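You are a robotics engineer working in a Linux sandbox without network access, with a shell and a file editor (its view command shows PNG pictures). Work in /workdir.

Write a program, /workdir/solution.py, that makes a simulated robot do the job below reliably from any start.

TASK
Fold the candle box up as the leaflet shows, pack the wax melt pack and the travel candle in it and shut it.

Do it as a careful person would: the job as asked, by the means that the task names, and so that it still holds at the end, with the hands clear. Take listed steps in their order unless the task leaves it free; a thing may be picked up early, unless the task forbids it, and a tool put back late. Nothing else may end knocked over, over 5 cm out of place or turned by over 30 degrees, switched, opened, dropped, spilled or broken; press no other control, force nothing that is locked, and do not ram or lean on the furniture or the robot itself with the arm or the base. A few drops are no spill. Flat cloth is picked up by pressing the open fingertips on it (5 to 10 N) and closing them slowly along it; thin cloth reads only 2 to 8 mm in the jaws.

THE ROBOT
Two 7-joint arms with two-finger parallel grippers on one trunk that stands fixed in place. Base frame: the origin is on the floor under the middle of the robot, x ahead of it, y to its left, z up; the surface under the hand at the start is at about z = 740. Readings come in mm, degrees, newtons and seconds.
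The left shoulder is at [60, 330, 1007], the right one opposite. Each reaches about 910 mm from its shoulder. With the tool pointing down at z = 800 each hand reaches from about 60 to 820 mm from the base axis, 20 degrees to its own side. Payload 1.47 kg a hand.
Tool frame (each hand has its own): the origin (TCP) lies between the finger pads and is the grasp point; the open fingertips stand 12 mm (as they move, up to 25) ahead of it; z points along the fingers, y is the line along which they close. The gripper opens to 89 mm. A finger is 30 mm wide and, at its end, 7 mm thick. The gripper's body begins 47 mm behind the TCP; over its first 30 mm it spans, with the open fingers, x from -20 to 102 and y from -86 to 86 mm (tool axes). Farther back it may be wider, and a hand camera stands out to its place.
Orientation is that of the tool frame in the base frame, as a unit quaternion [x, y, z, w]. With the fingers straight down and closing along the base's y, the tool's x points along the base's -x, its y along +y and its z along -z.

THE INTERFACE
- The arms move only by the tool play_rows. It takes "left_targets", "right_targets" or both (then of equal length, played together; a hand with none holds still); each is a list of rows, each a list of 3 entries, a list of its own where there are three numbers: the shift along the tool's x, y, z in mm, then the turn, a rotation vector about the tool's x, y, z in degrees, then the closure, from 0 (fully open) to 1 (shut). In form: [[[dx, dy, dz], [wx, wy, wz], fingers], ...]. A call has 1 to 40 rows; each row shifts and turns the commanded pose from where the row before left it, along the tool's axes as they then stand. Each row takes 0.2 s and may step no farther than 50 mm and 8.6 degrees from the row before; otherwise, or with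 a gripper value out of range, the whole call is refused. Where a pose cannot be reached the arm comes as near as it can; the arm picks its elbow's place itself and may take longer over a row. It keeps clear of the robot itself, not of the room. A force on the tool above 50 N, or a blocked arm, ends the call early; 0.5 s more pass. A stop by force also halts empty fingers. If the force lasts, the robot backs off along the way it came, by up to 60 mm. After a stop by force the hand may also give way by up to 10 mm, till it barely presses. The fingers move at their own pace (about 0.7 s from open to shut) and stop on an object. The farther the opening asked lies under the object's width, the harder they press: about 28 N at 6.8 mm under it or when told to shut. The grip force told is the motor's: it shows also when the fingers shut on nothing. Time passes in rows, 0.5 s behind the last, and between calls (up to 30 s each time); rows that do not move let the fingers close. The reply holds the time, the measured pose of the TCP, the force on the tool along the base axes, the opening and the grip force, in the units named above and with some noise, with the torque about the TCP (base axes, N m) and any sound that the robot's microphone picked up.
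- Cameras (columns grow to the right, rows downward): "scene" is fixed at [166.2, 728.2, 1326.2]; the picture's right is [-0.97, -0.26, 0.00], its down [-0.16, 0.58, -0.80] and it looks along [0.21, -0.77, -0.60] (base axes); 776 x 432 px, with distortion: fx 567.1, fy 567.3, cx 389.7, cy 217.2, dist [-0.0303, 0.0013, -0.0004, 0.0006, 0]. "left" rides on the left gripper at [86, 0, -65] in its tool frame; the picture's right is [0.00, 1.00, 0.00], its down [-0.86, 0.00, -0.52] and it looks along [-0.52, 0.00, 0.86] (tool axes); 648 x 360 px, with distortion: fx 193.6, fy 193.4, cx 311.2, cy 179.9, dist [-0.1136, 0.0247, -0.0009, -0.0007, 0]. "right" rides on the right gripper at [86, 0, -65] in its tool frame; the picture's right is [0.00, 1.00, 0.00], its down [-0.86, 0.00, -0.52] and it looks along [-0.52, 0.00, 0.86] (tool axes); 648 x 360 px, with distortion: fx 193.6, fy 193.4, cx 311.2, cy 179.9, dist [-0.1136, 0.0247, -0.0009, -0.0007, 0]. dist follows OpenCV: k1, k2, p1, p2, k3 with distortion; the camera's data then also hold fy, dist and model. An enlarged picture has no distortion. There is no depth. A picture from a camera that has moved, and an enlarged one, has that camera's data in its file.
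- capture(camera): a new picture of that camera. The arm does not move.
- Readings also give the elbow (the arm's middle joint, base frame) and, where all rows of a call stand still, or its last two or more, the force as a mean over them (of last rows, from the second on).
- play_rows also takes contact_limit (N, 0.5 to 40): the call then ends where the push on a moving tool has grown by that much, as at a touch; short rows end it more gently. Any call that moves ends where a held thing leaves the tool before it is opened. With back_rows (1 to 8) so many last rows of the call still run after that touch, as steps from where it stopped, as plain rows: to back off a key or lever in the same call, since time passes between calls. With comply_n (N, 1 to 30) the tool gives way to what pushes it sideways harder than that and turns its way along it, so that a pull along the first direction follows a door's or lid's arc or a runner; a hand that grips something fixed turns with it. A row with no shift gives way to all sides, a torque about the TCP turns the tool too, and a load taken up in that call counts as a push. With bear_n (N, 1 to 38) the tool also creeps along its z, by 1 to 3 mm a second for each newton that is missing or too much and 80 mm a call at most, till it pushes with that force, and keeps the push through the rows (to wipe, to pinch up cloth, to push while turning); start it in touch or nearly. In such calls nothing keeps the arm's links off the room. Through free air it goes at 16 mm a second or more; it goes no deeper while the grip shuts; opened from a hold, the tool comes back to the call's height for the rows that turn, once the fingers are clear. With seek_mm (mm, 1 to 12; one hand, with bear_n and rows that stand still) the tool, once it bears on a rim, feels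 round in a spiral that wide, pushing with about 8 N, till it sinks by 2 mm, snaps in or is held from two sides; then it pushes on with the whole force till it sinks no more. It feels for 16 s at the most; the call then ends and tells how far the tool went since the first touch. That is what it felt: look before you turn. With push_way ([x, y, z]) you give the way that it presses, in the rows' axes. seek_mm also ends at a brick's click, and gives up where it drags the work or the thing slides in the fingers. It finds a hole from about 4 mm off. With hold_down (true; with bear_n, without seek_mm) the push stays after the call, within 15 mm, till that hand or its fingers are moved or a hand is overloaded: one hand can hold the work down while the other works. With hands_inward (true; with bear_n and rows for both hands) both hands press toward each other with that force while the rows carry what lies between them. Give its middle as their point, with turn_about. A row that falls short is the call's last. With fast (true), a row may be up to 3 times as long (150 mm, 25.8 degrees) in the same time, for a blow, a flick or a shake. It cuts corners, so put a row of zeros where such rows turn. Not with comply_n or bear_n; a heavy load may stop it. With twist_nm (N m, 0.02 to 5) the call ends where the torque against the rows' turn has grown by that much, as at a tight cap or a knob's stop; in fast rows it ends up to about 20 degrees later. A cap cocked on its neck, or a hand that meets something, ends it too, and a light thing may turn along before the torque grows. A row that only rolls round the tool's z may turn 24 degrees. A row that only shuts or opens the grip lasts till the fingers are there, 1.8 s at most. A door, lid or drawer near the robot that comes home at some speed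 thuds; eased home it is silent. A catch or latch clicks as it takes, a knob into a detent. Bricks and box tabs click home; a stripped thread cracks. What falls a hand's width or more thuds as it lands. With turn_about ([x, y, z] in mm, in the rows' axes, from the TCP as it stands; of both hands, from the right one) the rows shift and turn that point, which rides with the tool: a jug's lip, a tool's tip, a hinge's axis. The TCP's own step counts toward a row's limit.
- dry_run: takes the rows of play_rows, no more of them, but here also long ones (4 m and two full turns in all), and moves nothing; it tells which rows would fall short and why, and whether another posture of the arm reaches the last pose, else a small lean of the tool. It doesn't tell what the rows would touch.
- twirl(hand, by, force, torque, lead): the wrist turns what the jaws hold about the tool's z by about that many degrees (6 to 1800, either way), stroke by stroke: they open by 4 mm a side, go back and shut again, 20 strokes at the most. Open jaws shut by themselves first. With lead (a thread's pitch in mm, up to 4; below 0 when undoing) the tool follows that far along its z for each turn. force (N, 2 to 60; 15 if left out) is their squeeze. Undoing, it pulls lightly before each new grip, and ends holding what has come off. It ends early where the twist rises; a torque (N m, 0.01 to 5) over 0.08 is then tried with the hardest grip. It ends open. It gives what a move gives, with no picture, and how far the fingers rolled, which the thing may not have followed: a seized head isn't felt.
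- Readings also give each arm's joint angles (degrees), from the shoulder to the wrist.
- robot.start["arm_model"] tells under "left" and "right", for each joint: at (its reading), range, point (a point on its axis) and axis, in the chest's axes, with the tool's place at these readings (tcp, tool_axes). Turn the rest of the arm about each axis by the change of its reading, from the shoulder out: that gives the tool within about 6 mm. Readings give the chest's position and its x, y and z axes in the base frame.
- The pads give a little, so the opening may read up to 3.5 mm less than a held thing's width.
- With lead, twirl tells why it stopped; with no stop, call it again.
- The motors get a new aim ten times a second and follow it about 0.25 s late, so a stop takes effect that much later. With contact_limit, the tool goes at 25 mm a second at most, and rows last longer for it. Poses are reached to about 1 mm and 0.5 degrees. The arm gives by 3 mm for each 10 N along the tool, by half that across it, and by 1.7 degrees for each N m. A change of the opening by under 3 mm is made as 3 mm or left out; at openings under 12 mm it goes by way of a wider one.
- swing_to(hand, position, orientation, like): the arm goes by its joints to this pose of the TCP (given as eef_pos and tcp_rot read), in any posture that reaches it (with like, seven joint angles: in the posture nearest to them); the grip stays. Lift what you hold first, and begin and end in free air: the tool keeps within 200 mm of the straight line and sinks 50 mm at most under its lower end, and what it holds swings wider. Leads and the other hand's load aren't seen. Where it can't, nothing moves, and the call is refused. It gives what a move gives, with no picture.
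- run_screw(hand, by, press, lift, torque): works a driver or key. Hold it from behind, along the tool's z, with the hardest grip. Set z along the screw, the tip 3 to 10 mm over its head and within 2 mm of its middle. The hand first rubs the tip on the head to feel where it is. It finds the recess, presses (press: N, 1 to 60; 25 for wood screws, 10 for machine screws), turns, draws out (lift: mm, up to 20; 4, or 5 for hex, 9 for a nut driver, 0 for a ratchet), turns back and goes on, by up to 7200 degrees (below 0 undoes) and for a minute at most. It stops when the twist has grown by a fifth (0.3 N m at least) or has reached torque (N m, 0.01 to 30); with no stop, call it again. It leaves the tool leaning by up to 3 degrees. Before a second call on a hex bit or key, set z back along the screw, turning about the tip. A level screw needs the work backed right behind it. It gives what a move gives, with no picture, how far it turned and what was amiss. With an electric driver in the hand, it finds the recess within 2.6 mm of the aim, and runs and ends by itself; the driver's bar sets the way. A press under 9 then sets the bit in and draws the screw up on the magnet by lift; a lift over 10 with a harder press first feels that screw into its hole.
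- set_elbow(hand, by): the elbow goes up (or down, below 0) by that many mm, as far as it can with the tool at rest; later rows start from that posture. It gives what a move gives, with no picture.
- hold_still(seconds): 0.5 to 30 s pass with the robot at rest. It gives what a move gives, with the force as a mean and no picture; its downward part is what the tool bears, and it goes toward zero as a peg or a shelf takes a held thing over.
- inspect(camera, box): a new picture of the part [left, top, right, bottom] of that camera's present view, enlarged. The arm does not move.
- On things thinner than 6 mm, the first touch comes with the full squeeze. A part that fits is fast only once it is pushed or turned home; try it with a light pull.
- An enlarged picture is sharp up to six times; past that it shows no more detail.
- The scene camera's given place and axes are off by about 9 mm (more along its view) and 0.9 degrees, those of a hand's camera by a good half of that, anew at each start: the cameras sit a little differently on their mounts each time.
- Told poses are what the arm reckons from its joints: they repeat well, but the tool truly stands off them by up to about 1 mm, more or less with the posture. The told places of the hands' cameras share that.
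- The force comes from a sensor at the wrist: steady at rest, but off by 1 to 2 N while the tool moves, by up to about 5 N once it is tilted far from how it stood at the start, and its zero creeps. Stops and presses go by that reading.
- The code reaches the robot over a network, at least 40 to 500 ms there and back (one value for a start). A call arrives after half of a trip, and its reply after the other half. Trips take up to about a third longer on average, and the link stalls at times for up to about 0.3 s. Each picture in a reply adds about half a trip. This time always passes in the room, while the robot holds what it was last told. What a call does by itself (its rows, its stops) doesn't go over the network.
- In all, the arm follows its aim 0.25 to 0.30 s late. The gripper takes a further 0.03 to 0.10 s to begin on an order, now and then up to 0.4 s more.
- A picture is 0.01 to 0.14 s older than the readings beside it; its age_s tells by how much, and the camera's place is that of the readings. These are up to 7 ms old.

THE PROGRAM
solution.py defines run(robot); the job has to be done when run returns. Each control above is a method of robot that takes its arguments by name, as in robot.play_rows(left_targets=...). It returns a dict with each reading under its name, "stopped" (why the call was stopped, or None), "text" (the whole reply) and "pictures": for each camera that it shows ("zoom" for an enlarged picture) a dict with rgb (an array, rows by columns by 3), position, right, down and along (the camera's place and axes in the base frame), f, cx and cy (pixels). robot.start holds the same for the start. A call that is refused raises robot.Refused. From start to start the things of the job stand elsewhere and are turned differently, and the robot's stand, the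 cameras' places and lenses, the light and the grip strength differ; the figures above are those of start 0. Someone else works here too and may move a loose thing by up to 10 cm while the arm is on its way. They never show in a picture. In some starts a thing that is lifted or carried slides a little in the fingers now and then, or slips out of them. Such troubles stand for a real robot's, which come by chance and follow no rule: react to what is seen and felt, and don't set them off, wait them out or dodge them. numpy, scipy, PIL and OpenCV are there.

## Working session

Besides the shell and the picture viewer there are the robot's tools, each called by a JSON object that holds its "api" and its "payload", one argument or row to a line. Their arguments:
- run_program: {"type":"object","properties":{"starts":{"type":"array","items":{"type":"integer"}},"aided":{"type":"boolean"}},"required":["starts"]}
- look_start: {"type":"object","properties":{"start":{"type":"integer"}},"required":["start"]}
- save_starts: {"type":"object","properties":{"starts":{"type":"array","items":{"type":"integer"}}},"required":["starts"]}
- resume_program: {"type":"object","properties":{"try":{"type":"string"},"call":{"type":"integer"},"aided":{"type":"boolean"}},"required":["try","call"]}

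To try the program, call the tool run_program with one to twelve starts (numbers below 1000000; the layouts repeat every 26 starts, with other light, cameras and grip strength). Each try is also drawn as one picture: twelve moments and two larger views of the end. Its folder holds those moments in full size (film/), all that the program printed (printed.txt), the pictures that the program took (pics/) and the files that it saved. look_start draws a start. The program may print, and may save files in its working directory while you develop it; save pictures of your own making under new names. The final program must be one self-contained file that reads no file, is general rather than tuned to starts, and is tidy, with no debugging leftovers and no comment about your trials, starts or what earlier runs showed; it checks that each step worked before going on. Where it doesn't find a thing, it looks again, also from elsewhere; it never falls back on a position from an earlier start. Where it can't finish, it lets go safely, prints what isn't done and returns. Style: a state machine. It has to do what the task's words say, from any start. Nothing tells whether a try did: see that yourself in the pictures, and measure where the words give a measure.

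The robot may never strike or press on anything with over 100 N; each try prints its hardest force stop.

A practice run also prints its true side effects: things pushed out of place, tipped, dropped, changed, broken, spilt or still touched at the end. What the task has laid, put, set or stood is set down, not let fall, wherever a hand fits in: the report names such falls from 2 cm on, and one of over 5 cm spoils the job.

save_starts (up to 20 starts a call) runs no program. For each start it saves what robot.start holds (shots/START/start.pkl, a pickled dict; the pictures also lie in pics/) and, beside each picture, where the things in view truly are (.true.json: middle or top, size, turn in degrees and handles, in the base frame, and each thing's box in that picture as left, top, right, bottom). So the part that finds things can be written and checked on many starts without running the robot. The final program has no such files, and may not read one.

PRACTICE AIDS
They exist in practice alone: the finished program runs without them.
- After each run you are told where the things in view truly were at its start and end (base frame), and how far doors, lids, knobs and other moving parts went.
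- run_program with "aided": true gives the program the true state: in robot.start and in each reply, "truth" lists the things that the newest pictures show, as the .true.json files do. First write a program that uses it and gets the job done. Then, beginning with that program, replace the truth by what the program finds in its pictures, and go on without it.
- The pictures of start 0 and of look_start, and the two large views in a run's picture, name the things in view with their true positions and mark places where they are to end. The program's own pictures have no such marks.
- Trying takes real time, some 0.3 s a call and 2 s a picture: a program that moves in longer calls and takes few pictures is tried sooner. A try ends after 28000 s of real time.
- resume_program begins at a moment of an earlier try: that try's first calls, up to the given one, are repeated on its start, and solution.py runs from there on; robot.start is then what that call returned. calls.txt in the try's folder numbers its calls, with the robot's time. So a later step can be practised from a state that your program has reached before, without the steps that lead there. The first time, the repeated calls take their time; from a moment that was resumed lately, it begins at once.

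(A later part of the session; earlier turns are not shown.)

```bash
cd /workdir; sed -n 420,740p src/p3_job.py
```

```text
        def under(angle):
            across = cosd(angle) * outward + sind(angle) * UP
            edge = (vec(side * FLOOR_X, y, HALF) + SIDE * across
                    + HALF * (sind(angle) * outward - cosd(angle) * UP))
            if angle < 90 - slant:
                return self.pad_way(edge - ramp * min(bite, (edge[2] - lowest) / cosd(slant)), axes, width, outward)
            return self.pad_way(edge - bite * across, axes, width, outward)
        spot = (-side * 32, y - end * 10)
        self.approach({hand: beside(100), holder: self.way((*spot, 100), holding, 0)})
        self.locate(**{name: 8})
        self.hold(holder, spot, holding, 30)
        self.move(hand, beside(55), beside(20), beside(10), beside(lowest))
        self.move(hand, *map(under, np.linspace(12, 133, 28)), step=5)
        self.wait(9)
        self.move(hand, *map(under, np.linspace(133, 62, 10)))
        self.move(hand, hand.shifted(self.along(*25 * ramp)))
        self.rise(110, hand, holder)
        self.box[name] = 77.0
        self.locate(**{name: 12})
        self.require(self.box[name] > 65, f"the {name} side stands at only {self.box[name]:.0f} degrees")

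    # -- leaflet, step 3: the ears

    def fold_front_ears(self):
        self.fold_ears("front", -1, self.front, self.rear)
        return "fold_back_ears"

    def fold_back_ears(self):
        self.fold_ears("back", 1, self.rear, self.front)
        return "fold_front_wall"

    def fold_ears(self, name, end, hand, holder):
        """Pinches each ear from above and turns it about its hinge."""
        holding, spot = tool(-90 * end, 10, -90 * end), (0, -end * 128)

        def ear(side, angle, width, height=20, out=0):
            across = cosd(angle) * end * Y - sind(angle) * side * X
            point = vec(side * (FLOOR_X + out), end * EAR_Y, height) + 32 * across
            return self.way(point, frame(-UP, side * across), width)
        self.approach({holder: self.way((*spot, 110), holding, 0), hand: ear(1, 0, 30, 110)})
        self.locate()
        self.hold(holder, spot, holding, 18)
        for wall, side in (("near", 1), ("far", -1)):
            if self.box[f"{wall} {name} ear"] > 45:
                continue
            self.move(hand, *(ear(side, 0, 30, height, 6) for height in (90, 55, 40, 28, 20)))
            self.pinch(hand, ear(side, 0, 0))
            self.move(hand, *(ear(side, angle, 0) for angle in np.linspace(0, 142, 20)[1:]))
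            self.wait(5)
            self.check_pinch(hand)
            self.box[f"{wall} {name} ear"] = 83.0
            self.move(hand, *(ear(side, angle, 0) for angle in np.linspace(142, 80, 9)[1:]),
                      *[ear(side, 80, 24)] * 3, ear(side, 80, 24, 90))
        self.rise(110, holder)

    # -- leaflet, steps 4 and 5: the front wall, rolled in over the ears

    def fold_front_wall(self):
        """Raises the front flap with a finger, rolls it over the ears and presses its tabs home."""
        front, rear = self.front, self.rear
        gripping, x = tool(90, 18, 90), -33

        def wall(lift, width, out=0):
            return self.way((FLOOR_X + out, 12, 9.6 + lift), gripping, width)

        def finger(x, y, z, lean, side, back=0.0):
            return self.way((x, y, z), tool(180, lean, -90), 0, (0, side, tip_depth(0) - back))

        def heading(angle):
            return vec(-cosd(angle), sind(angle))

        def raising(angle, shift):
            point = (vec(shift - FLOOR_Y, HALF) + 87.3 * heading(angle) + HALF * heading(angle - 90)
                     - 15 * heading(max(angle, 60)))
            return finger(np.interp(angle, (45, 85), (20, x)), *point, np.interp(angle, (60, 90), (30, 15)), 13, 8.5)

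        def rolling(angle, radius, *tool_point):
            point = (vec(-63, 40.3) + WALL_TOP * heading(min(angle, 140)) + radius * heading(angle)
                     + HALF * heading(angle - 90))
            return finger(x, *point, *tool_point)
        self.approach({front: finger(20, -170, 90, 30, 6.5), rear: wall(100, 30, 5)})
        self.locate()
        self.move(rear, wall(100, 30, 5), wall(45, 30, 5), wall(28, 30, 5), wall(14, 30, 4), wall(0, 30, 4))
        self.pinch(rear, wall(0, 0))
        self.box["near"] = 88.0
        self.locate()
        grip = rear.aim

        def lifted(height):
            return grip._replace(position=grip.position + height * UP)
        if self.box["front"] < 30:
            self.move(rear, lifted(58), step=15)
            self.check_pinch(rear)
            self.move(front, finger(20, -170, 30, 30, 6.5))
            self.move(front, raising(22, -28), raising(22, -7), step=8)
            self.play({rear: [lifted(height) for height in (40, 20, 0)],
                       front: [raising(22, shift) for shift in (-6, -3, 1)]}, step=8)
        self.move(rear, lifted(-7))
        if self.box["inner"] < 40:
            self.move(front, *(raising(angle, 1) for angle in np.linspace(22, 90, 18)))
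            self.move(front, *(rolling(angle, 27, np.interp(angle, (110, 170), (15, 0)), 6.5)
                               for angle in range(110, 181, 10)), step=3)
        else:
            self.move(front, finger(x, -66, 90, 0, -6.5), finger(x, -66, 60, 0, -6.5))
            self.move(front, finger(x, -66, 38, 0, -6.5), finger(x, -38, 38, 0, -6.5), step=2.5)
        self.move(front, rolling(184, 22, 0, -6.5),
                  *(rolling(angle, radius, 0, -6.5) for angle, radius in ((195, 24), (210, 27), (225, 31), (233, 35))),
                  step=2.5)
        self.move(front, *(rolling(angle, radius, 0, -13, 8.5)
                           for angle, radius in ((245, 25), (258, 25), (270, 25), (282, 26))), step=2)
        self.move(front, *[finger(x, -50, 4.5, 0, 0)] * 3, step=3)
        self.bear(front, 12, self.along(0, -1, 0), 4.0)
        self.stand_on(front, 32, (0, -4))
        self.move(rear, *[rear.shifted(width=26)] * 3, rear.shifted(75 * UP, 26))
        self.box.update(WALL_LOCKED, top=60, inner=118)
        self.box["x"], self.box["y"] = self.to_base((0, self.tip(front)[1] + 44, 0))[:2]
        self.press_tabs_home()
        self.move(front, front.shifted(self.along(0, 12, 18)), step=4)
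        self.rise(130, front, rear)
        return "check_front_wall"

    def press_tabs_home(self):
        """Presses the wall's top till the tabs click; a twist of the finger inside brings them nearer the slots."""
        front, rear = self.front, self.rear

        def at(height, x=50, y=FRONT_MIDDLE - 3):
            return self.way((x, y, height), tool(130, 30, 40), 0)
        self.approach({rear: at(110, 65, -30)})
        self.locate()
        self.move(rear, at(85), at(65))
        for twist in (0, 13, -26):
            if twist:
                twisted = front.aim._replace(axes=turn(UP, twist * self.box["mirror"]) @ front.aim.axes)
                self.move(front, *divide(front.aim, twisted, 8), bear_n=32, push_way=[0, 0, 1], hold_down=True)
            self.move(rear, at(52))
            for force in (20, 32, 38):
                clicked = "click" in self.bear(rear, force, -UP)["text"]
                if clicked or self.tip(rear)[2] < 38:
                    break
            self.move(rear, rear.shifted(25 * UP), step=12)
            if clicked:
                break
        self.move(rear, rear.shifted(25 * UP))

    def check_front_wall(self):
        """Looks whether the front wall stays up by itself."""
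        self.approach({self.rear: self.way((0, 130, 170), tool(90), OPEN),
                       self.front: self.way((20, -100, 130), tool(180), OPEN)})
        self.locate(WALL_LOCKED, WALL_CURLED, WALL_RAISED, WALL_FLAT, front=5)
        return "crease_lid" if self.box["front"] > 80 else "fold_front_wall"

    # -- leaflet, steps 6 and 7: the back wall, the wings and the flap

    def crease_lid(self):
        """Tips the box forward by its front wall, so that the other hand can pinch the lid's parts."""
        front, rear = self.front, self.rear
        foot, rest = (0, -65, 0), 50

        def tipped(way, tilt):
            return self.pivoted(way, foot, X, tilt)

        def wall(width, tilt=0, lift=0):
            return tipped(self.way((20, FRONT_MIDDLE, 16 + lift), tool(180), width), tilt)

        def wing(side, width, tilt, back, fold=0, away=0, lead=0):
            hinge, along, normal = lid_frame(back)
            across = cosd(fold) * side * X + sind(fold) * normal
            slant = 10 if side < 0 else 2
            shaft = cosd(slant) * along + sind(slant) * across
            point = hinge + side * LID_X * X + 80 * along + 22 * across + away * shaft + lead * (normal + along / 3)
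            return tipped(self.way(point, frame(-shaft, -side * across), width), tilt)

        def flap(width, tilt, back, fold=0, away=0):
            hinge, along, normal = lid_frame(back)
            shaft = cosd(fold) * along + sind(fold) * normal
            return tipped(self.way(hinge + LID * along + (8 + away) * shaft, frame(-shaft, -X), width), tilt)

        def together(*stations):
            moments = np.vstack([np.linspace(a, b, 7)[1:] for a, b in zip(stations, stations[1:])])
            self.play({front: [wall(0, tilt) for tilt in moments[:, 0]],
                       rear: [wing(-1, 0, tilt, back, fold, 0, lead) for tilt, back, fold, lead in moments]})

        def take(way_at):
            """Pinches a panel, coming from beyond its edge; way_at takes the opening and the distance."""
            self.move(rear, way_at(60, 10), step=20)
            self.move(rear, *[way_at(0, 0)] * 3)
            self.check_pinch(rear)
        self.approach({rear: self.way((0, 260, 240), tool(90), 60)})
        self.approach({front: wall(34, 0, 110)})
        self.locate(**{key: 12 for key in ("back", "near wing", "far wing", "flap") if self.box[key] > 3})
        self.move(front, *(wall(34, 0, lift) for lift in (60, 36, 24, 12, 0)))
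        self.pinch(front, front.aim, 9.4)
        self.box.update(self.work_place(440, 130, 95))
        back, fold = self.box["back"], self.box["far wing"]
        tilt = 45 - back / 2
        self.move(front, *divide(front.aim, wall(0), 6), *(wall(0, angle) for angle in np.linspace(0, tilt, 10)))
        self.check_pinch(front, 9.4)
        self.approach({rear: wing(-1, 60, tilt, back, fold, 90)})
        take(lambda width, away: wing(-1, width, tilt, back, fold, away))
        self.box["back"] = 46.0
        together((tilt, back, fold, 0), (25, max(back, 20), fold, 5), (5, 55, fold, 7), (5, 92, fold, 7))
        self.wait(5)
        together((5, 92, fold, 7), (20, rest, fold, 0))
        for side, name in ((-1, "far wing"), (1, "near wing")):
            fold = self.box[name]
            if side > 0:
                self.approach({rear: wing(side, 60, 20, rest, fold, 90)})
                take(lambda width, away: wing(1, width, 20, rest, fold, away))
            self.box[name] = 51.0
            self.move(rear, *(wing(side, 0, 20, rest, angle) for angle in np.linspace(fold, 96, 15)[1:]))
            self.check_pinch(rear)
            self.move(rear, *(wing(side, 0, 20, rest, angle) for angle in np.linspace(96, 51, 8)[1:]),
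                      *[wing(side, 30, 20, rest, 51)] * 3, wing(side, 30, 20, rest, 51, 90))
        fold = self.box["flap"]
        self.move(rear, flap(60, 20, rest, fold, 55))
        take(lambda width, away: flap(width, 20, rest, fold, away))
        tilts = np.linspace(20, 0, 6)[1:]
        self.play({front: [wall(0, tilt) for tilt in tilts],
                   rear: [flap(0, tilt, rest, max(fold, 20 - tilt)) for tilt in tilts]})
        self.move(front, *[wall(34)] * 3, wall(34, 0, 60), self.way((20, -220, 150), tool(180), 34))
        self.box["flap"] = 54.0
        self.move(rear, *(flap(0, 0, *pair) for pair in np.linspace((rest, max(fold, 20)), (22, 100), 14)))
        self.wait(2)
        self.check_pinch(rear)
        self.move(rear, *(flap(0, 0, *pair) for pair in np.linspace((22, 100), (rest, 54), 9)),
                  *[flap(40, 0, rest, 54)] * 3, flap(40, 0, rest, 54, 70))
        self.rise(260, rear)
        self.locate(back=10, lid=8)
        self.require(self.box["back"] > 30, "the back wall's fold did not take")
        return "make_room" if self.in_the_way() else self.packing_step()

    # -- packing

    def packing_step(self):
        return ("pack_wax", "pack_candle", "tuck_wings")[len(self.packed)]

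    def top_of(self, item):
        """Where in the box frame an item's top faces."""
        return attitude(self.places[item.name])[:, 2] @ box_axes(self.box)

    def tilt_of(self, item):
        return np.degrees(np.arccos(min(abs(self.top_of(item)[2]), 1)))

    def corners_of(self, item):
        return np.array([self.to_box(corner) for corner in placed(item, self.places[item.name])])

    def grasp_of(self, item):
        """An item's middle in the box frame, and the axes of a hand that takes it from above."""
        place = self.places[item.name]
        across = attitude(place)[:, 0] @ box_axes(self.box) if item is WAX else Y
        camera = np.cross(UP, across if self.tilt_of(item) < self.LEANING else self.top_of(item))
        if camera[1] > 0 and (item is WAX or self.tilt_of(item) < self.ON_EDGE):
            camera = -camera
        return self.to_box(placed(item, place, np.zeros(3))), frame(-UP, camera)

    def at_item(self, item, middle, axes, width, back=0):
        """The waypoint for holding an item with its middle at a point, or drawn back from there."""
        return self.way(middle, axes, width, (0, 0, tip_depth(item.width) - 5 + back))

    def lies_in_box(self, item):
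        return np.all(np.abs(self.corners_of(item)).max(axis=0) < (FLOOR_X + 4, FLOOR_Y + 4, 37))

    def may_stay(self, item):
        """Whether an item that slipped into the box leaves room for the next, and can't well be taken again."""
        middle, axes = self.grasp_of(item)
        across = self.corners_of(item)[:, 0]
        cramped = np.max(np.abs(middle) + (item.width / 2 + 15) * np.abs(axes[:, 1])) > FLOOR_X
        return (self.lies_in_box(item) and (item is CANDLE or min(-across.min(), across.max()) < 5)
                and (cramped or self.handled.count(item.name) > 1))

    def free_place(self):
        """The nearest place at which the box leaves room to take the next item, or else to shut it."""
        if not self.unpacked():
            return self.work_place(min(480, self.edge + 255), 130, 0)
        item, (right, left) = self.unpacked()[0], self.cloths
        if item.name not in self.places or np.abs(self.grasp_of(item)[0]).max() < FLOOR_X + 20:
            return self.box
        middle, axes = self.grasp_of(item)
        gripper = np.array([gripper_balls(*self.way(middle + z * UP, axes, 80)[:2]) for z in (-5, 22, 47)])
        card = np.vstack([point for solid in box_solids(self.box) for point in np.linspace(solid[1:], solid[:-1], 4)])
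        shifts = [vec(x, y, 0) for x, y in product((0, -20, -40), range(-80, 81, 20)) if x == y == 0 or (
            self.box["x"] + x > self.edge + 90 and right + 180 < self.box["y"] + y < left - 150)]
        x, y, _ = min(shifts, key=lambda shift: np.linalg.norm(shift) / 100 + crowding(
            gripper, np.c_[card + shift, np.full(len(card), 5)]))
        return {"x": self.box["x"] + x, "y": self.box["y"] + y}

    def in_the_way(self):
        place = self.free_place()
        return np.hypot(place["x"] - self.box["x"], place["y"] - self.box["y"]) > 19

    def aside(self, hand):
        """Where a hand waits, out of the other's way and with the box in view."""
        return self.way((0, -220, 180) if hand is self.front else (0, 260, 220), tool(180), OPEN)

    def make_room(self):
        """Slides the box by its front wall."""
        front = self.front

        def wall(width, height):
            return self.way((34, FRONT_MIDDLE, height), tool(180), width)
        self.approach({self.rear: self.aside(self.rear)})
        self.approach({front: wall(28, 125)})
        self.locate()
        self.move(front, *(wall(28, height) for height in (76, 52, 40, 28, 20)))
        self.pinch(front, front.aim, 9.4)
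        self.box.update(self.free_place())
        self.move(front, wall(0, 20), step=10)
        self.move(front, *[wall(28, 20)] * 3, wall(28, 110))
        return self.packing_step()

    def pack_wax(self):
        return self.pack(WAX)

    def pack_candle(self):
        return self.pack(CANDLE)

    def seek(self, item, *hands):
        """Looks for an item near where it was; if need be all over, from higher up and with both cameras."""
        last = self.places.get(item.name)
        near = last is None or np.hypot(PLAN[..., 0] - last["x"], PLAN[..., 1] - last["y"]) < 140
        for region in (self.region & near, self.region, self.region):
```

```bash
cd /workdir; sed -n 740,1041p src/p3_job.py; cat src/fake.py; cat dev/some.sh
```

```text
        for region in (self.region & near, self.region, self.region):
            place = find_item(item, self.look(*hands), region, TABLE, self.box if item.name in self.handled else None)
            if place:
                self.places[item.name] = place
                return
            self.step_back()
            hands = self.hands
        raise Failed(f"the {item.name} was not found")

    def hover_over(self, item, hand=None):
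        """Takes a hand (else the nearer one) high over an item and the other one aside; returns the first."""
        if item.name not in self.places:
            self.seek(item)
        middle, axes = self.grasp_of(item)
        hand = hand or (self.rear if middle[1] > 0 else self.front)
        self.approach({self.other(hand): self.aside(self.other(hand))})
        self.approach({hand: self.at_item(item, vec(*middle[:2], 190), axes, 80)})
        self.locate()
        return hand

    def pack(self, item):
        """Comes down on an item, looking again and again where it lies, and stows it."""
        hand = self.hover_over(item)
        middle, _ = self.grasp_of(item)
        for back, allowed in ((82, 50), (37, 15), (34, 15)):
            self.seek(item, hand)
            self.require(self.tilt_of(item) < self.LEANING, f"the {item.name} does not lie flat")
            before, (middle, axes) = middle, self.grasp_of(item)
            if self.in_the_way() or np.linalg.norm(middle - before) > allowed:
                break
            if back < 50 and self.may_stay(item):
                self.packed[item.name] = middle
                break
            wide = 80 if np.abs(middle).max() > FLOOR_X + 30 else item.width + 12
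            self.move(hand, self.at_item(item, middle, axes, wide, back))
        else:
            self.stow(item, hand, wide)
        self.rise(200, hand)
        return "make_room" if self.in_the_way() else self.packing_step()

    def stow(self, item, hand, wide):
        """Takes an item and carries it, low over the table and round the raised lid, to its slot."""
        firm, slack = item.width - 4, item.width + 6
        middle, taking = self.grasp_of(item)
        x, y = item.slot
        if any(other[0] * x > 0 for other in self.packed.values()):
            x = -x

        def carried(spot, axes=tool(item.camera), height=middle[2] + 48, width=firm):
            return self.at_item(item, vec(*spot, height), axes, width)

        def check_hold(trouble):
            self.require(abs(hand.width - item.width) < 2.5, f"the {item.name} {trouble}")
        self.move(hand, self.at_item(item, middle, taking, wide), contact_limit=8, step=5)
        self.handled.append(item.name)
        self.require(self.tip(hand)[2] < middle[2] + 7, f"a finger was stopped above the {item.name}")
        self.move(hand, *[self.at_item(item, middle, taking, firm)] * 4)
        self.move(hand, carried(middle[:2], taking), step=13)
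        check_hold("is not in the fingers")
        start = hand.aim
        self.locate()
        route = [carried((x, y))]
        if middle[1] > 50:
            route[:0] = [carried((min(middle[0], -165), middle[1]), taking), carried((-155, 50)), carried((-110, y))]
        self.move(hand, *route)
        check_hold("slipped out")
        self.move(hand, carried((x, y), height=11), contact_limit=3, step=4)
        if self.tip(hand)[2] > 29:
            self.move(hand, *route[::-1], start)
            self.require(False, f"the {item.name} did not reach the box's floor")
        self.move(hand, *[hand.shifted(width=slack)] * 3)
        self.move(hand, carried((x, y), height=75, width=slack), step=20)
        self.move(hand, carried((30, y), height=125, width=OPEN))
        self.check_packed(item, hand)
        self.packed[item.name] = self.grasp_of(item)[0]

    def check_packed(self, item, hand):
        place = find_item(item, self.look(hand), self.region, TABLE + 2 * HALF)
        self.require(place, f"the {item.name} is not to be seen in the box")
        self.places[item.name] = place
        self.require(self.lies_in_box(item), f"the {item.name} is not in the box")

    def check_item(self):
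        """Looks where the next item lies, then from there how it lies, and names the step that is due."""
        item = self.unpacked()[0]
        for _ in range(2):
            self.hover_over(item)
            self.seek(item)
        if self.tilt_of(item) > self.ON_EDGE:
            return "lay_item_down"
        if self.in_the_way():
            return "make_room"
        return "nudge_item" if self.tilt_of(item) > self.LEANING else self.packing_step()

    def lay_item_down(self):
        """Takes an item that stands on edge by its faces, and tips it over before the box, top up."""
        item = self.unpacked()[0]
        hand = self.hover_over(item, self.front)
        (x, y, _), taking = self.grasp_of(item)
        thickness, tipping = np.ptp(item.shape[:, 2]), tool(180, 38, -90)

        def foot_at(point, axes=taking, width=thickness - 4):
            return self.way(point, axes, width, (0, 0, tip_depth(thickness) + 41))
        self.move(hand, foot_at((x, y, 25), width=56))
        self.move(hand, foot_at((x, y, 0), width=56), contact_limit=4, step=4)
        self.require(self.tip(hand)[2] < 47, f"a finger was stopped above the {item.name}")
        self.move(hand, *[foot_at((x, y, 0))] * 4)
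        self.move(hand, foot_at((x, y, 48)), step=13)
        self.require(abs(hand.width - thickness) < 4, f"the {item.name} is not in the fingers")
        self.move(hand, foot_at((x, min(y, 0), 48)), foot_at((0, -115, 48), tool(180)), foot_at((0, -115, 24), tipping))
        self.move(hand, foot_at((0, -115, 0), tipping), contact_limit=3, step=3)
        self.move(hand, *[hand.shifted(width=56)] * 4)
        self.move(hand, hand.shifted(-35 * hand.axes[:, 2]), step=8)
        self.rise(150, hand)
        self.places[item.name] = {**LEVEL, **dict(zip("xyz", self.to_base((0, -140, 0))))}
        return "check_item"

    def nudge_item(self):
        """Pushes a leaning item away from what it leans on, so that it sinks flat."""
        item = self.unpacked()[0]
        hand = self.hover_over(item, self.front)
        (x, y, _), axes = self.grasp_of(item)
        top = self.top_of(item)

        def at(distance, height):
            return self.way(vec(x, y, height) + distance * unit(top[2] * top * (1, 1, 0)), axes, 0)
        self.move(hand, at(-35, 70))
        self.move(hand, at(-35, 43), at(10, 43), contact_limit=6, step=4)
        self.rise(150, hand)
        return "check_item"

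    # -- leaflet, step 8: shutting

    def on_lid(self, back, lid, squeeze, lean, gap=-1.0, along=86):
        """The rear hand with one finger on the lid's back and the other beside the far wing."""
        point = lid_point(back, lid, 15 + squeeze, along, -HALF - gap)
        return self.pad_way(point, turn(X, -lean) @ tool(90, 15, 180), 80, X, -PAD_HALF_WIDTH)

    def tuck_wings(self):
        """Swings the lid over and holds both wings in while they enter between the sides."""
        front, rear = self.front, self.rear
        holding = turn(X, 35) @ tool(180)

        def at_wing(opening, x, inward=18, along=76):
            return self.way(lid_point(90, 90 - opening, x, along, inward), turn(X, 15) @ tool(180, 25, 0), 0,
                            (PAD_HALF_WIDTH, 0, tip_depth(0)))

        def behind(y, z):
            way = self.on_lid(self.box["back"], self.box["lid"], -19, 50, 25, 92)
            return way._replace(position=way.position + self.along(0, y, z))
        self.approach({rear: self.way((0, 270, 230), tool(90), 80)})
        self.approach({front: self.way((45, -58, 130), holding, 0), rear: behind(70, 90)})
        self.locate(back=8, lid=8)
        self.hold(front, (45, -57), holding, 10, 46)
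        sprung, upright, over = (self.box["back"], self.box["lid"], 50), (92, self.box["lid"], 44), (92, 40, 44)
        self.move(rear, behind(70, 20), behind(0, 0))
        self.move(rear, self.on_lid(*sprung[:2], -19, 50, 0, 92), step=8)
        self.move(rear, *(self.on_lid(back, lid, -19, lean, 0, 92)
                          for back, lid, lean in (*np.linspace(sprung, upright, 14), *np.linspace(upright, over, 7))))
        self.wait(6)
        self.move(rear, self.on_lid(92, 38, -19, 44), step=2)
        self.move(front, self.way((60, -80, 65), holding, 0), self.way((125, -80, 80), holding, 0))
        self.rise(90, front)
        self.move(front, at_wing(52, 100), at_wing(52, 94), at_wing(52, 83))
        self.play({rear: [self.on_lid(92, 38, squeeze, 44) for squeeze in (-12, -6, 0, 0)],
                   front: [at_wing(52, 62.5 - squeeze) for squeeze in (-12, -6, 0, 0)]}, step=3)
        openings = np.linspace(46, 26, 9)
        self.play({rear: [self.on_lid(91, 89 - opening, 0, min(44, opening + 2)) for opening in openings],
                   front: [at_wing(opening, 62.5) for opening in openings]}, step=4)
        self.play({rear: [self.on_lid(91, 63, -15, 28)], front: [at_wing(26, 80)]}, step=4)
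        self.move(front, at_wing(26, 92), at_wing(26, 92, -70, 130))
        self.move(rear, self.on_lid(91, 63, -18, 28), *[self.on_lid(91, 69, -18, 22)] * 3, step=4)
        self.wait(6)
        self.move(rear, rear.shifted(self.along(-6, 4, 12)), step=3)
        self.move(rear, rear.shifted(self.along(-10, 30, 50)))
        return "check_lid"

    def check_lid(self):
        """Looks along the front wall and from behind how far the box is shut, and names the step that is due."""
        self.approach({self.front: self.way((35, -58, 130), tool(180), OPEN),
                       self.rear: self.way((-70, 130, 190), tool(135), OPEN)})
        self.locate(SPRUNG_OPEN, WINGS_IN, FLAP_OUTSIDE, FLAP_IN, back=8, lid=8, flap=5)
        swing = self.box["back"] + self.box["lid"]
        if self.box["near wing"] < 80:
            return "make_room" if self.in_the_way() else "tuck_wings"
        if swing < 163:
            return "tuck_flap"
        if self.flap_hangs_out():
            return "raise_lid"
        return "done" if self.lid_pressed and 173 < swing < 203 else "press_lid"

    def flap_hangs_out(self):
        """Looks from above whether there is card just before the front wall."""
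        view, = self.look(self.front)
        strip = np.array([[self.to_base((x, -71, 40)) for x in range(-35, 36, 5)]])
        return view.sample(view.card, strip).mean() > 0.5

    def at_back(self, y, z=36):
        """The rear hand with a fingertip's edge behind the box."""
        return self.way((0, y, z), tool(90, 30, 90), 0, FINGER_EDGE)

    def raise_lid(self):
        """Lifts the lid by its flap, so that the flap can swing over the front wall."""
        front, rear = self.front, self.rear

        def under_flap(y, z):
            return self.way((0, y, z), tool(180, 40, -90), 0, (0, PAD_THICKNESS, tip_depth(0)))
        self.approach({front: under_flap(-110, 120), rear: self.at_back(120, 130)})
        self.locate()
        self.play({rear: [self.at_back(110, 110), self.at_back(85)],
                   front: [under_flap(-105, 90), under_flap(-95, 24)]})
        self.play({rear: [self.at_back(65)], front: [under_flap(-68, 24)]}, step=5)
        self.move(front, under_flap(-68, 49), step=3)
        self.play({rear: [self.at_back(85)], front: [under_flap(-95, 49)]}, step=8)
        self.rise(130, front, rear)
        return "check_lid"

    def tuck_flap(self):
        """Folds the flap in with a fingertip on its face, which then takes it down behind the front wall."""
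        front, rear = self.front, self.rear
        _, ahead, level = lid_point(self.box["back"], self.box["lid"], 0, LID, 0)

        def at_flap(y, z):
            return self.way((0, y, z), tool(-90, 5, 90), 0, FINGER_EDGE)
        self.approach({front: at_flap(-100, 150), rear: self.at_back(120, 130)})
        self.locate()
        self.play({rear: [self.at_back(110, 110), self.at_back(85)],
                   front: [at_flap(-100, 130), at_flap(-88, level - 9)]})
        self.move(rear, self.at_back(61), step=4)
        self.move(front, at_flap(ahead - 22, level - 9), step=5)
        self.play({front: [at_flap(ahead + y, level - z) for y, z in ((-14, 12), (-8, 14), (-2, 15), (-2, 15))],
                   rear: [self.at_back(y) for y in (59, 55, 50, 50)]}, step=2)
        self.bear(rear, 11, self.along(0, -1, 0), 1.6, stay=True)
        self.move(front, at_flap(ahead - 2, 60), step=1.5)
        self.require(self.push(front)[2] > -12, "the flap has landed on the front wall")
        self.move(front, *[at_flap(ahead - 2, 42)] * 2, step=1.5)
        flap, back = (self.tip(hand, FINGER_EDGE[0])[1] for hand in (front, rear))
        self.play({front: [at_flap(flap - 4, 44), at_flap(flap - 14, 48)],
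                   rear: [self.at_back(back + 12), self.at_back(back + 25)]}, step=4)
        self.rise(130, front, rear)
        self.box["x"], self.box["y"] = self.to_base((0, back - 65, 0))[:2]
        return "check_lid"

    def press_lid(self):
        """Presses the front wall's top flat, then the lid till it lies level with the walls."""
        def at(y, height):
            return self.way((0, y, height), tool(-90), 0)
        self.approach({self.front: at(-33, 100)})
        self.locate()
        self.move(self.front, at(-70, 65), at(-70, 50))
        self.bear(self.front, 30, -UP, stay=True)
        self.wait(6)
        self.rise(90, self.front)
        self.move(self.front, at(-33, 90), at(-33, 65))
        self.move(self.front, at(-33, 39.5), step=3)
        self.wait(8)
        self.move(self.front, at(-33, 50), step=3)
        self.rise(140, self.front)
        self.lid_pressed = True
        return "check_lid"


class Rehearsal(Job):
    """Goes through a state without the robot, to learn the waypoints that follow each approach."""

    def __init__(self, job):
        vars(self).update(copy.deepcopy(vars(job), {id(job.robot): None, id(job.cameras): None}))

    def plan(self, state):
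        self.script = []
        getattr(self, state)()
        return self.script

    def play(self, paths, approaching=(), **options):
        for ways in zip(*paths.values()):
            for hand, way in zip(paths, ways):
                hand.aim = way
                self.readings[hand.name + "_eef_pos"] = way.position
                self.readings[hand.name + "_tcp_rot"] = Rotation.from_matrix(way.axes).as_quat()
            self.script.append(Moment({hand.name: hand.aim for hand in self.hands}, approaching))
        return {"text": "", "stopped": "contact_limit" in options}

    def approach(self, hovers):
        self.play({hand: [hover] for hand, hover in hovers.items()}, [hand.name for hand in hovers])

    def feel(self, hand, way_at, depth, *_):
        return depth

    def seek(self, item, *hands):
        self.places.setdefault(item.name, {**LEVEL, "x": self.edge + 320, "y": self.box["y"], "z": TABLE})

    def tip(self, hand, x=0.0):
        return self.to_box(hand.aim.position + hand.aim.axes @ (x, 0, tip_depth(0)))

    def skip(self, *_, **__):
        return []

    wait = require = look = locate = may_stay = check_packed = flap_hangs_out = skip


def run(robot):
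    Job(robot).run()
"kinematic-only robot: checks reach, strain and code paths for the layouts"
import sys,pickle,json,glob,os
os.makedirs('/tmp/fake',exist_ok=True); os.chdir('/tmp/fake')
exec(open('/workdir/src/p1_base.py').read()+open('/workdir/src/p2_vision.py').read()+open('/workdir/src/p3_job.py').read())
import traceback
if os.environ.get('EXP'): exec(open(os.environ['EXP']).read())
OFF=len((open('/workdir/src/p1_base.py').read()+open('/workdir/src/p2_vision.py').read()).split('\n'))-1
np.set_printoptions(precision=0,suppress=True,linewidth=200)
tp=pickle.load(open('/workdir/dev/trueposes.pkl','rb'))
EDGE=[200,250,250,300,300,250,300,200,300,250,250,250,200,200,300,300,350,350,250,200,300,300,300,250,350,250]
class Fake:
    class Refused(Exception): pass
    def __init__(s,n):
        s.start=pickle.load(open(f'/workdir/shots/{n%26}/start.pkl','rb')); s.ch={h:Chain(s.start,h) for h in('left','right')}
        s.q={h:np.array(s.start[h+'_joint angles']) for h in s.ch}; s.w={h:88.8 for h in s.ch}; s.t=0; s.cmd={h:s.ch[h].forward(s.q[h])[:2] for h in s.ch}; s.rec=[]; s.bad=[]; s.costs=[]
    def reply(s,text=''):
        r=dict(stopped=None,text=text+'click',t=s.t)
        for h in s.ch:
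            p,R,_,_=s.ch[h].forward(s.q[h]); r[h+'_eef_pos']=p; r[h+'_tcp_rot']=Rotation.from_matrix(R).as_quat(); r[h+'_joint angles']=s.q[h]; r[h+'_grip_width']=s.w[h]; r[h+'_contact_force']=[0,0,0]
        return r
    def where(s):
        st=traceback.extract_stack(); f=[f for f in st if f.name in ST][-1]; g=[f for f in st if f.name in ST or f.name in ('fold_side','fold_ears','pack','stow','lift_far_edge')][-1]; return f.name,g.lineno-OFF
    def play_rows(s,**k):
        w=s.where(); n=max(len(k.get(h+'_targets',[])) for h in s.ch); assert n<=40
        for i in range(n):
            for h in s.ch:
                if h+'_targets' not in k: continue
                d,r,g=k[h+'_targets'][i]
                assert np.linalg.norm(d)<=50 and (np.linalg.norm(r)<=8.6 or np.linalg.norm(r[:2])<.02 and np.linalg.norm(d)<.02),(d,r)
                p,R=s.cmd[h]; s.cmd[h]=(p+R@d,R@Rotation.from_rotvec(r,degrees=True).as_matrix()); s.w[h]=88.8*(1-g)
                q=s.ch[h].solve(Way(*s.cmd[h],0),s.q[h])
                if q is None: s.bad.append((*w,h))
                else: s.q[h]=q
            s.rec.append((*w,s.q['left'].copy(),s.q['right'].copy(),s.w['left'],s.w['right']))
        s.t+=.2*n+.8; return s.reply()
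    def hold_still(s,seconds): s.t+=seconds+.3; return s.reply()
    def swing_to(s,hand,position,orientation,like):
        w=s.where(); q0=s.q[hand]
        for t in np.linspace(0,1,12)[1:]:
            s.q[hand]=q0+t*(np.array(like)-q0); s.rec.append((w[0],-w[1],s.q['left'].copy(),s.q['right'].copy(),s.w['left'],s.w['right']))
        s.q[hand]=np.array(like); s.cmd[hand]=(np.array(position),Rotation.from_quat(orientation).as_matrix()); s.t+=7; s.sw.append([f for f in traceback.extract_stack() if f.name in ST][-1].name+hand[0].upper()); return s.reply()
ST=[k for k,f in vars(Job).items() if callable(f) and f.__code__.co_argcount==1 and k not in('packing_step','free_place','in_the_way','press_tabs_home','unpacked')]+['lifted_draw']
import time
class J(Job):
    TRIES=2
    def __getattribute__(s,k): return (lambda:'done') if k==os.environ.get('STOP') else object.__getattribute__(s,k)
    def locate(s,*f,**k):
        if s.noise: s.box.update({key:s.box[key]+s.rng.normal(0,sd) for key,sd in(('x',1.5),('y',2),('yaw',.6))})
        if f:
            s.nc=getattr(s,'nc',0)+1; s.box.update([WALL_LOCKED,FLAP_OUTSIDE,WINGS_IN,{**FLAP_IN,'lid':85},{**FLAP_IN,'lid':92}][s.nc-1])
        return []
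    def check_packed(s,item,hand): p=s.to_base((*item.slot,0)); s.places[item.name].update(x=p[0],y=p[1],yaw=s.box['yaw'])
    def flap_hangs_out(s): return s.nc==2
    def look_for_snag(s): s.snag=None
    def look(s,*h): return []
    def require(s,*a): pass
    def push(s,h): return vec(0,0,-50)
    def feel(s,hand,way_at,depth,*a): s.move(hand,way_at(depth)); return depth
    def seek(s,*a): pass
    def survey(s):
        c,yaw=tp[s.n]; s.box.update(x=c[0],y=c[1],yaw=yaw); m=s.box['mirror']=1 if cosd(yaw)<0 else -1
        for sw in(175,270): s.spread_hands(c[0],c[1],sw)
        s.front,s.rear=s.hands[::m]; T={}
        for f in glob.glob(f'/workdir/shots/{s.n}/pics/*.true.json'):
            j=json.load(open(f))
            for t in (j if isinstance(j,list) else j.get('things',j.get('truth',[]))): T[t['name']]=t
        ry={0:86,17:86,22:86,11:36,20:36,9:T['wax melt pack']['centre'][1]+160}.get(s.n) or T['yellow t-shirt']['centre'][1]-350; mid=ry-24
        s.right.chain.side_room=s.robot.ch['right'].side_room=509-mid; s.edge=EDGE[s.n]; s.middle=mid; s.cloths=(mid-278,mid+272)
        if s.noise: s.cloths=(mid+s.rng.uniform(-306,-256),mid+s.rng.uniform(262,284)); s.right.chain.side_room=506-sum(s.cloths)/2; s.edge+=s.rng.uniform(-3,5)
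        for it in(WAX,CANDLE): t=T[it.name]; s.places[it.name]=dict(x=t['centre'][0],y=t['centre'][1],z=740,yaw=t['yaw'],roll=0,pitch=0)
        SN={2:(-35,211),25:(-69,211),4:(37,229),15:(55,-145),5:(-45,-145),3:(0,-140)}
        if s.n in SN: s.snag=s.to_base((*SN[s.n],0))
        elif s.n in(1,12,23): s.snag=vec(s.edge+136,mid+286,740)
        f=os.environ.get('FROM')
        if f:
            s.box.update(s.work_place(400,90,112),near=77,far=77); s.robot.rec.clear()
            if f.startswith(('pack','tuck')): s.box.update(s.work_place(440,130,95),back=46,flap=54,**WALL_LOCKED,**{'near wing':48,'far wing':48}); s.nc=1
            if f.startswith('tuck'): s.packed={WAX.name:X,CANDLE.name:-X}; s.box.update(s.free_place())
            if f=='crease_lid': s.nc=1
            if f in('lay_item_down','nudge_item'):
                s.box.update(s.work_place(440,130,95),back=46,flap=54,**WALL_LOCKED,**{'near wing':48,'far wing':48}); s.packed={WAX.name:X}
                x=s.rng.choice([-35,-102]); q=s.to_base((x,5,0)); yaw=s.box['yaw']+90*s.rng.choice([-1,1])+s.rng.normal(0,15)
                s.places[CANDLE.name].update(x=q[0],y=q[1],yaw=yaw,pitch=90 if f[0]=='l' else 45); print('case',s.n,x,s.top_of(CANDLE)*10)
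        return f or 'crease_near_side'
    def make_room(s):
        b=dict(s.box); r=Job.make_room(s)
        if s.unpacked(): print('room',s.n,len(s.packed),round(s.box['x']-b['x']),round(s.box['y']-b['y']))
        return r
    def take_course(s,hand,way,courses):
        if os.environ.get('V'): print(s.robot.where() if 0 else [f.lineno-OFF for f in traceback.extract_stack() if f.name in ST or f.name in('fold_side','fold_ears','pack')][-1],hand.name,way.position,*['\n    %.0f %s'%(c.cost,c.swing and c.swing.posture) for c in courses[:int(os.environ['V'])]])
        s.robot.costs.append((s.robot.where()[0],hand.name[0].upper(),courses[0].cost,courses[0].swing is not None))
        Job.take_course(s,hand,way,courses)
def find_item(*a,**k): return None
Hand.width=property(lambda s: float(s.read('grip_width'))+(4 if 45<s.read('grip_width')<51 else 0))
for n in map(int,sys.argv[1:]):
    r=Fake(n); r.sw=[]; j=J(r); j.n=n%26; j.rng=np.random.default_rng(n); j.noise=n>=26; j.run()
    if os.environ.get('C'): print(n,' '.join('%s%s%.0f%s'%(c[0][0]+c[0].split('_')[-2][0] if '_' in c[0] else '',c[1],c[2],'*'*c[3]) for c in r.costs if c[0]!='survey'))
    pickle.dump(dict(costs=r.costs,rec=r.rec,bad=r.bad,sw=r.sw,t=r.t,middle=j.middle,mirror=j.box['mirror']),open(f'/tmp/fake/rec{n}.pkl','wb'))
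# some.sh N... : fake runs in two halves, costs printed
cd /workdir; export OMP_NUM_THREADS=1 C=1; rm -f /tmp/fake/rec*.pkl
A=$(echo "$@" | tr ' ' '\n' | awk 'NR%2'); B=$(echo "$@" | tr ' ' '\n' | awk 'NR%2==0')
python src/fake.py $A > /tmp/f1.txt 2>&1 & python src/fake.py $B > /tmp/f2.txt 2>&1; wait; cat /tmp/f1.txt /tmp/f2.txt | grep -v "folded, packed\|^room" | sort -n; python dev/rep.py | cut -c1-300
```

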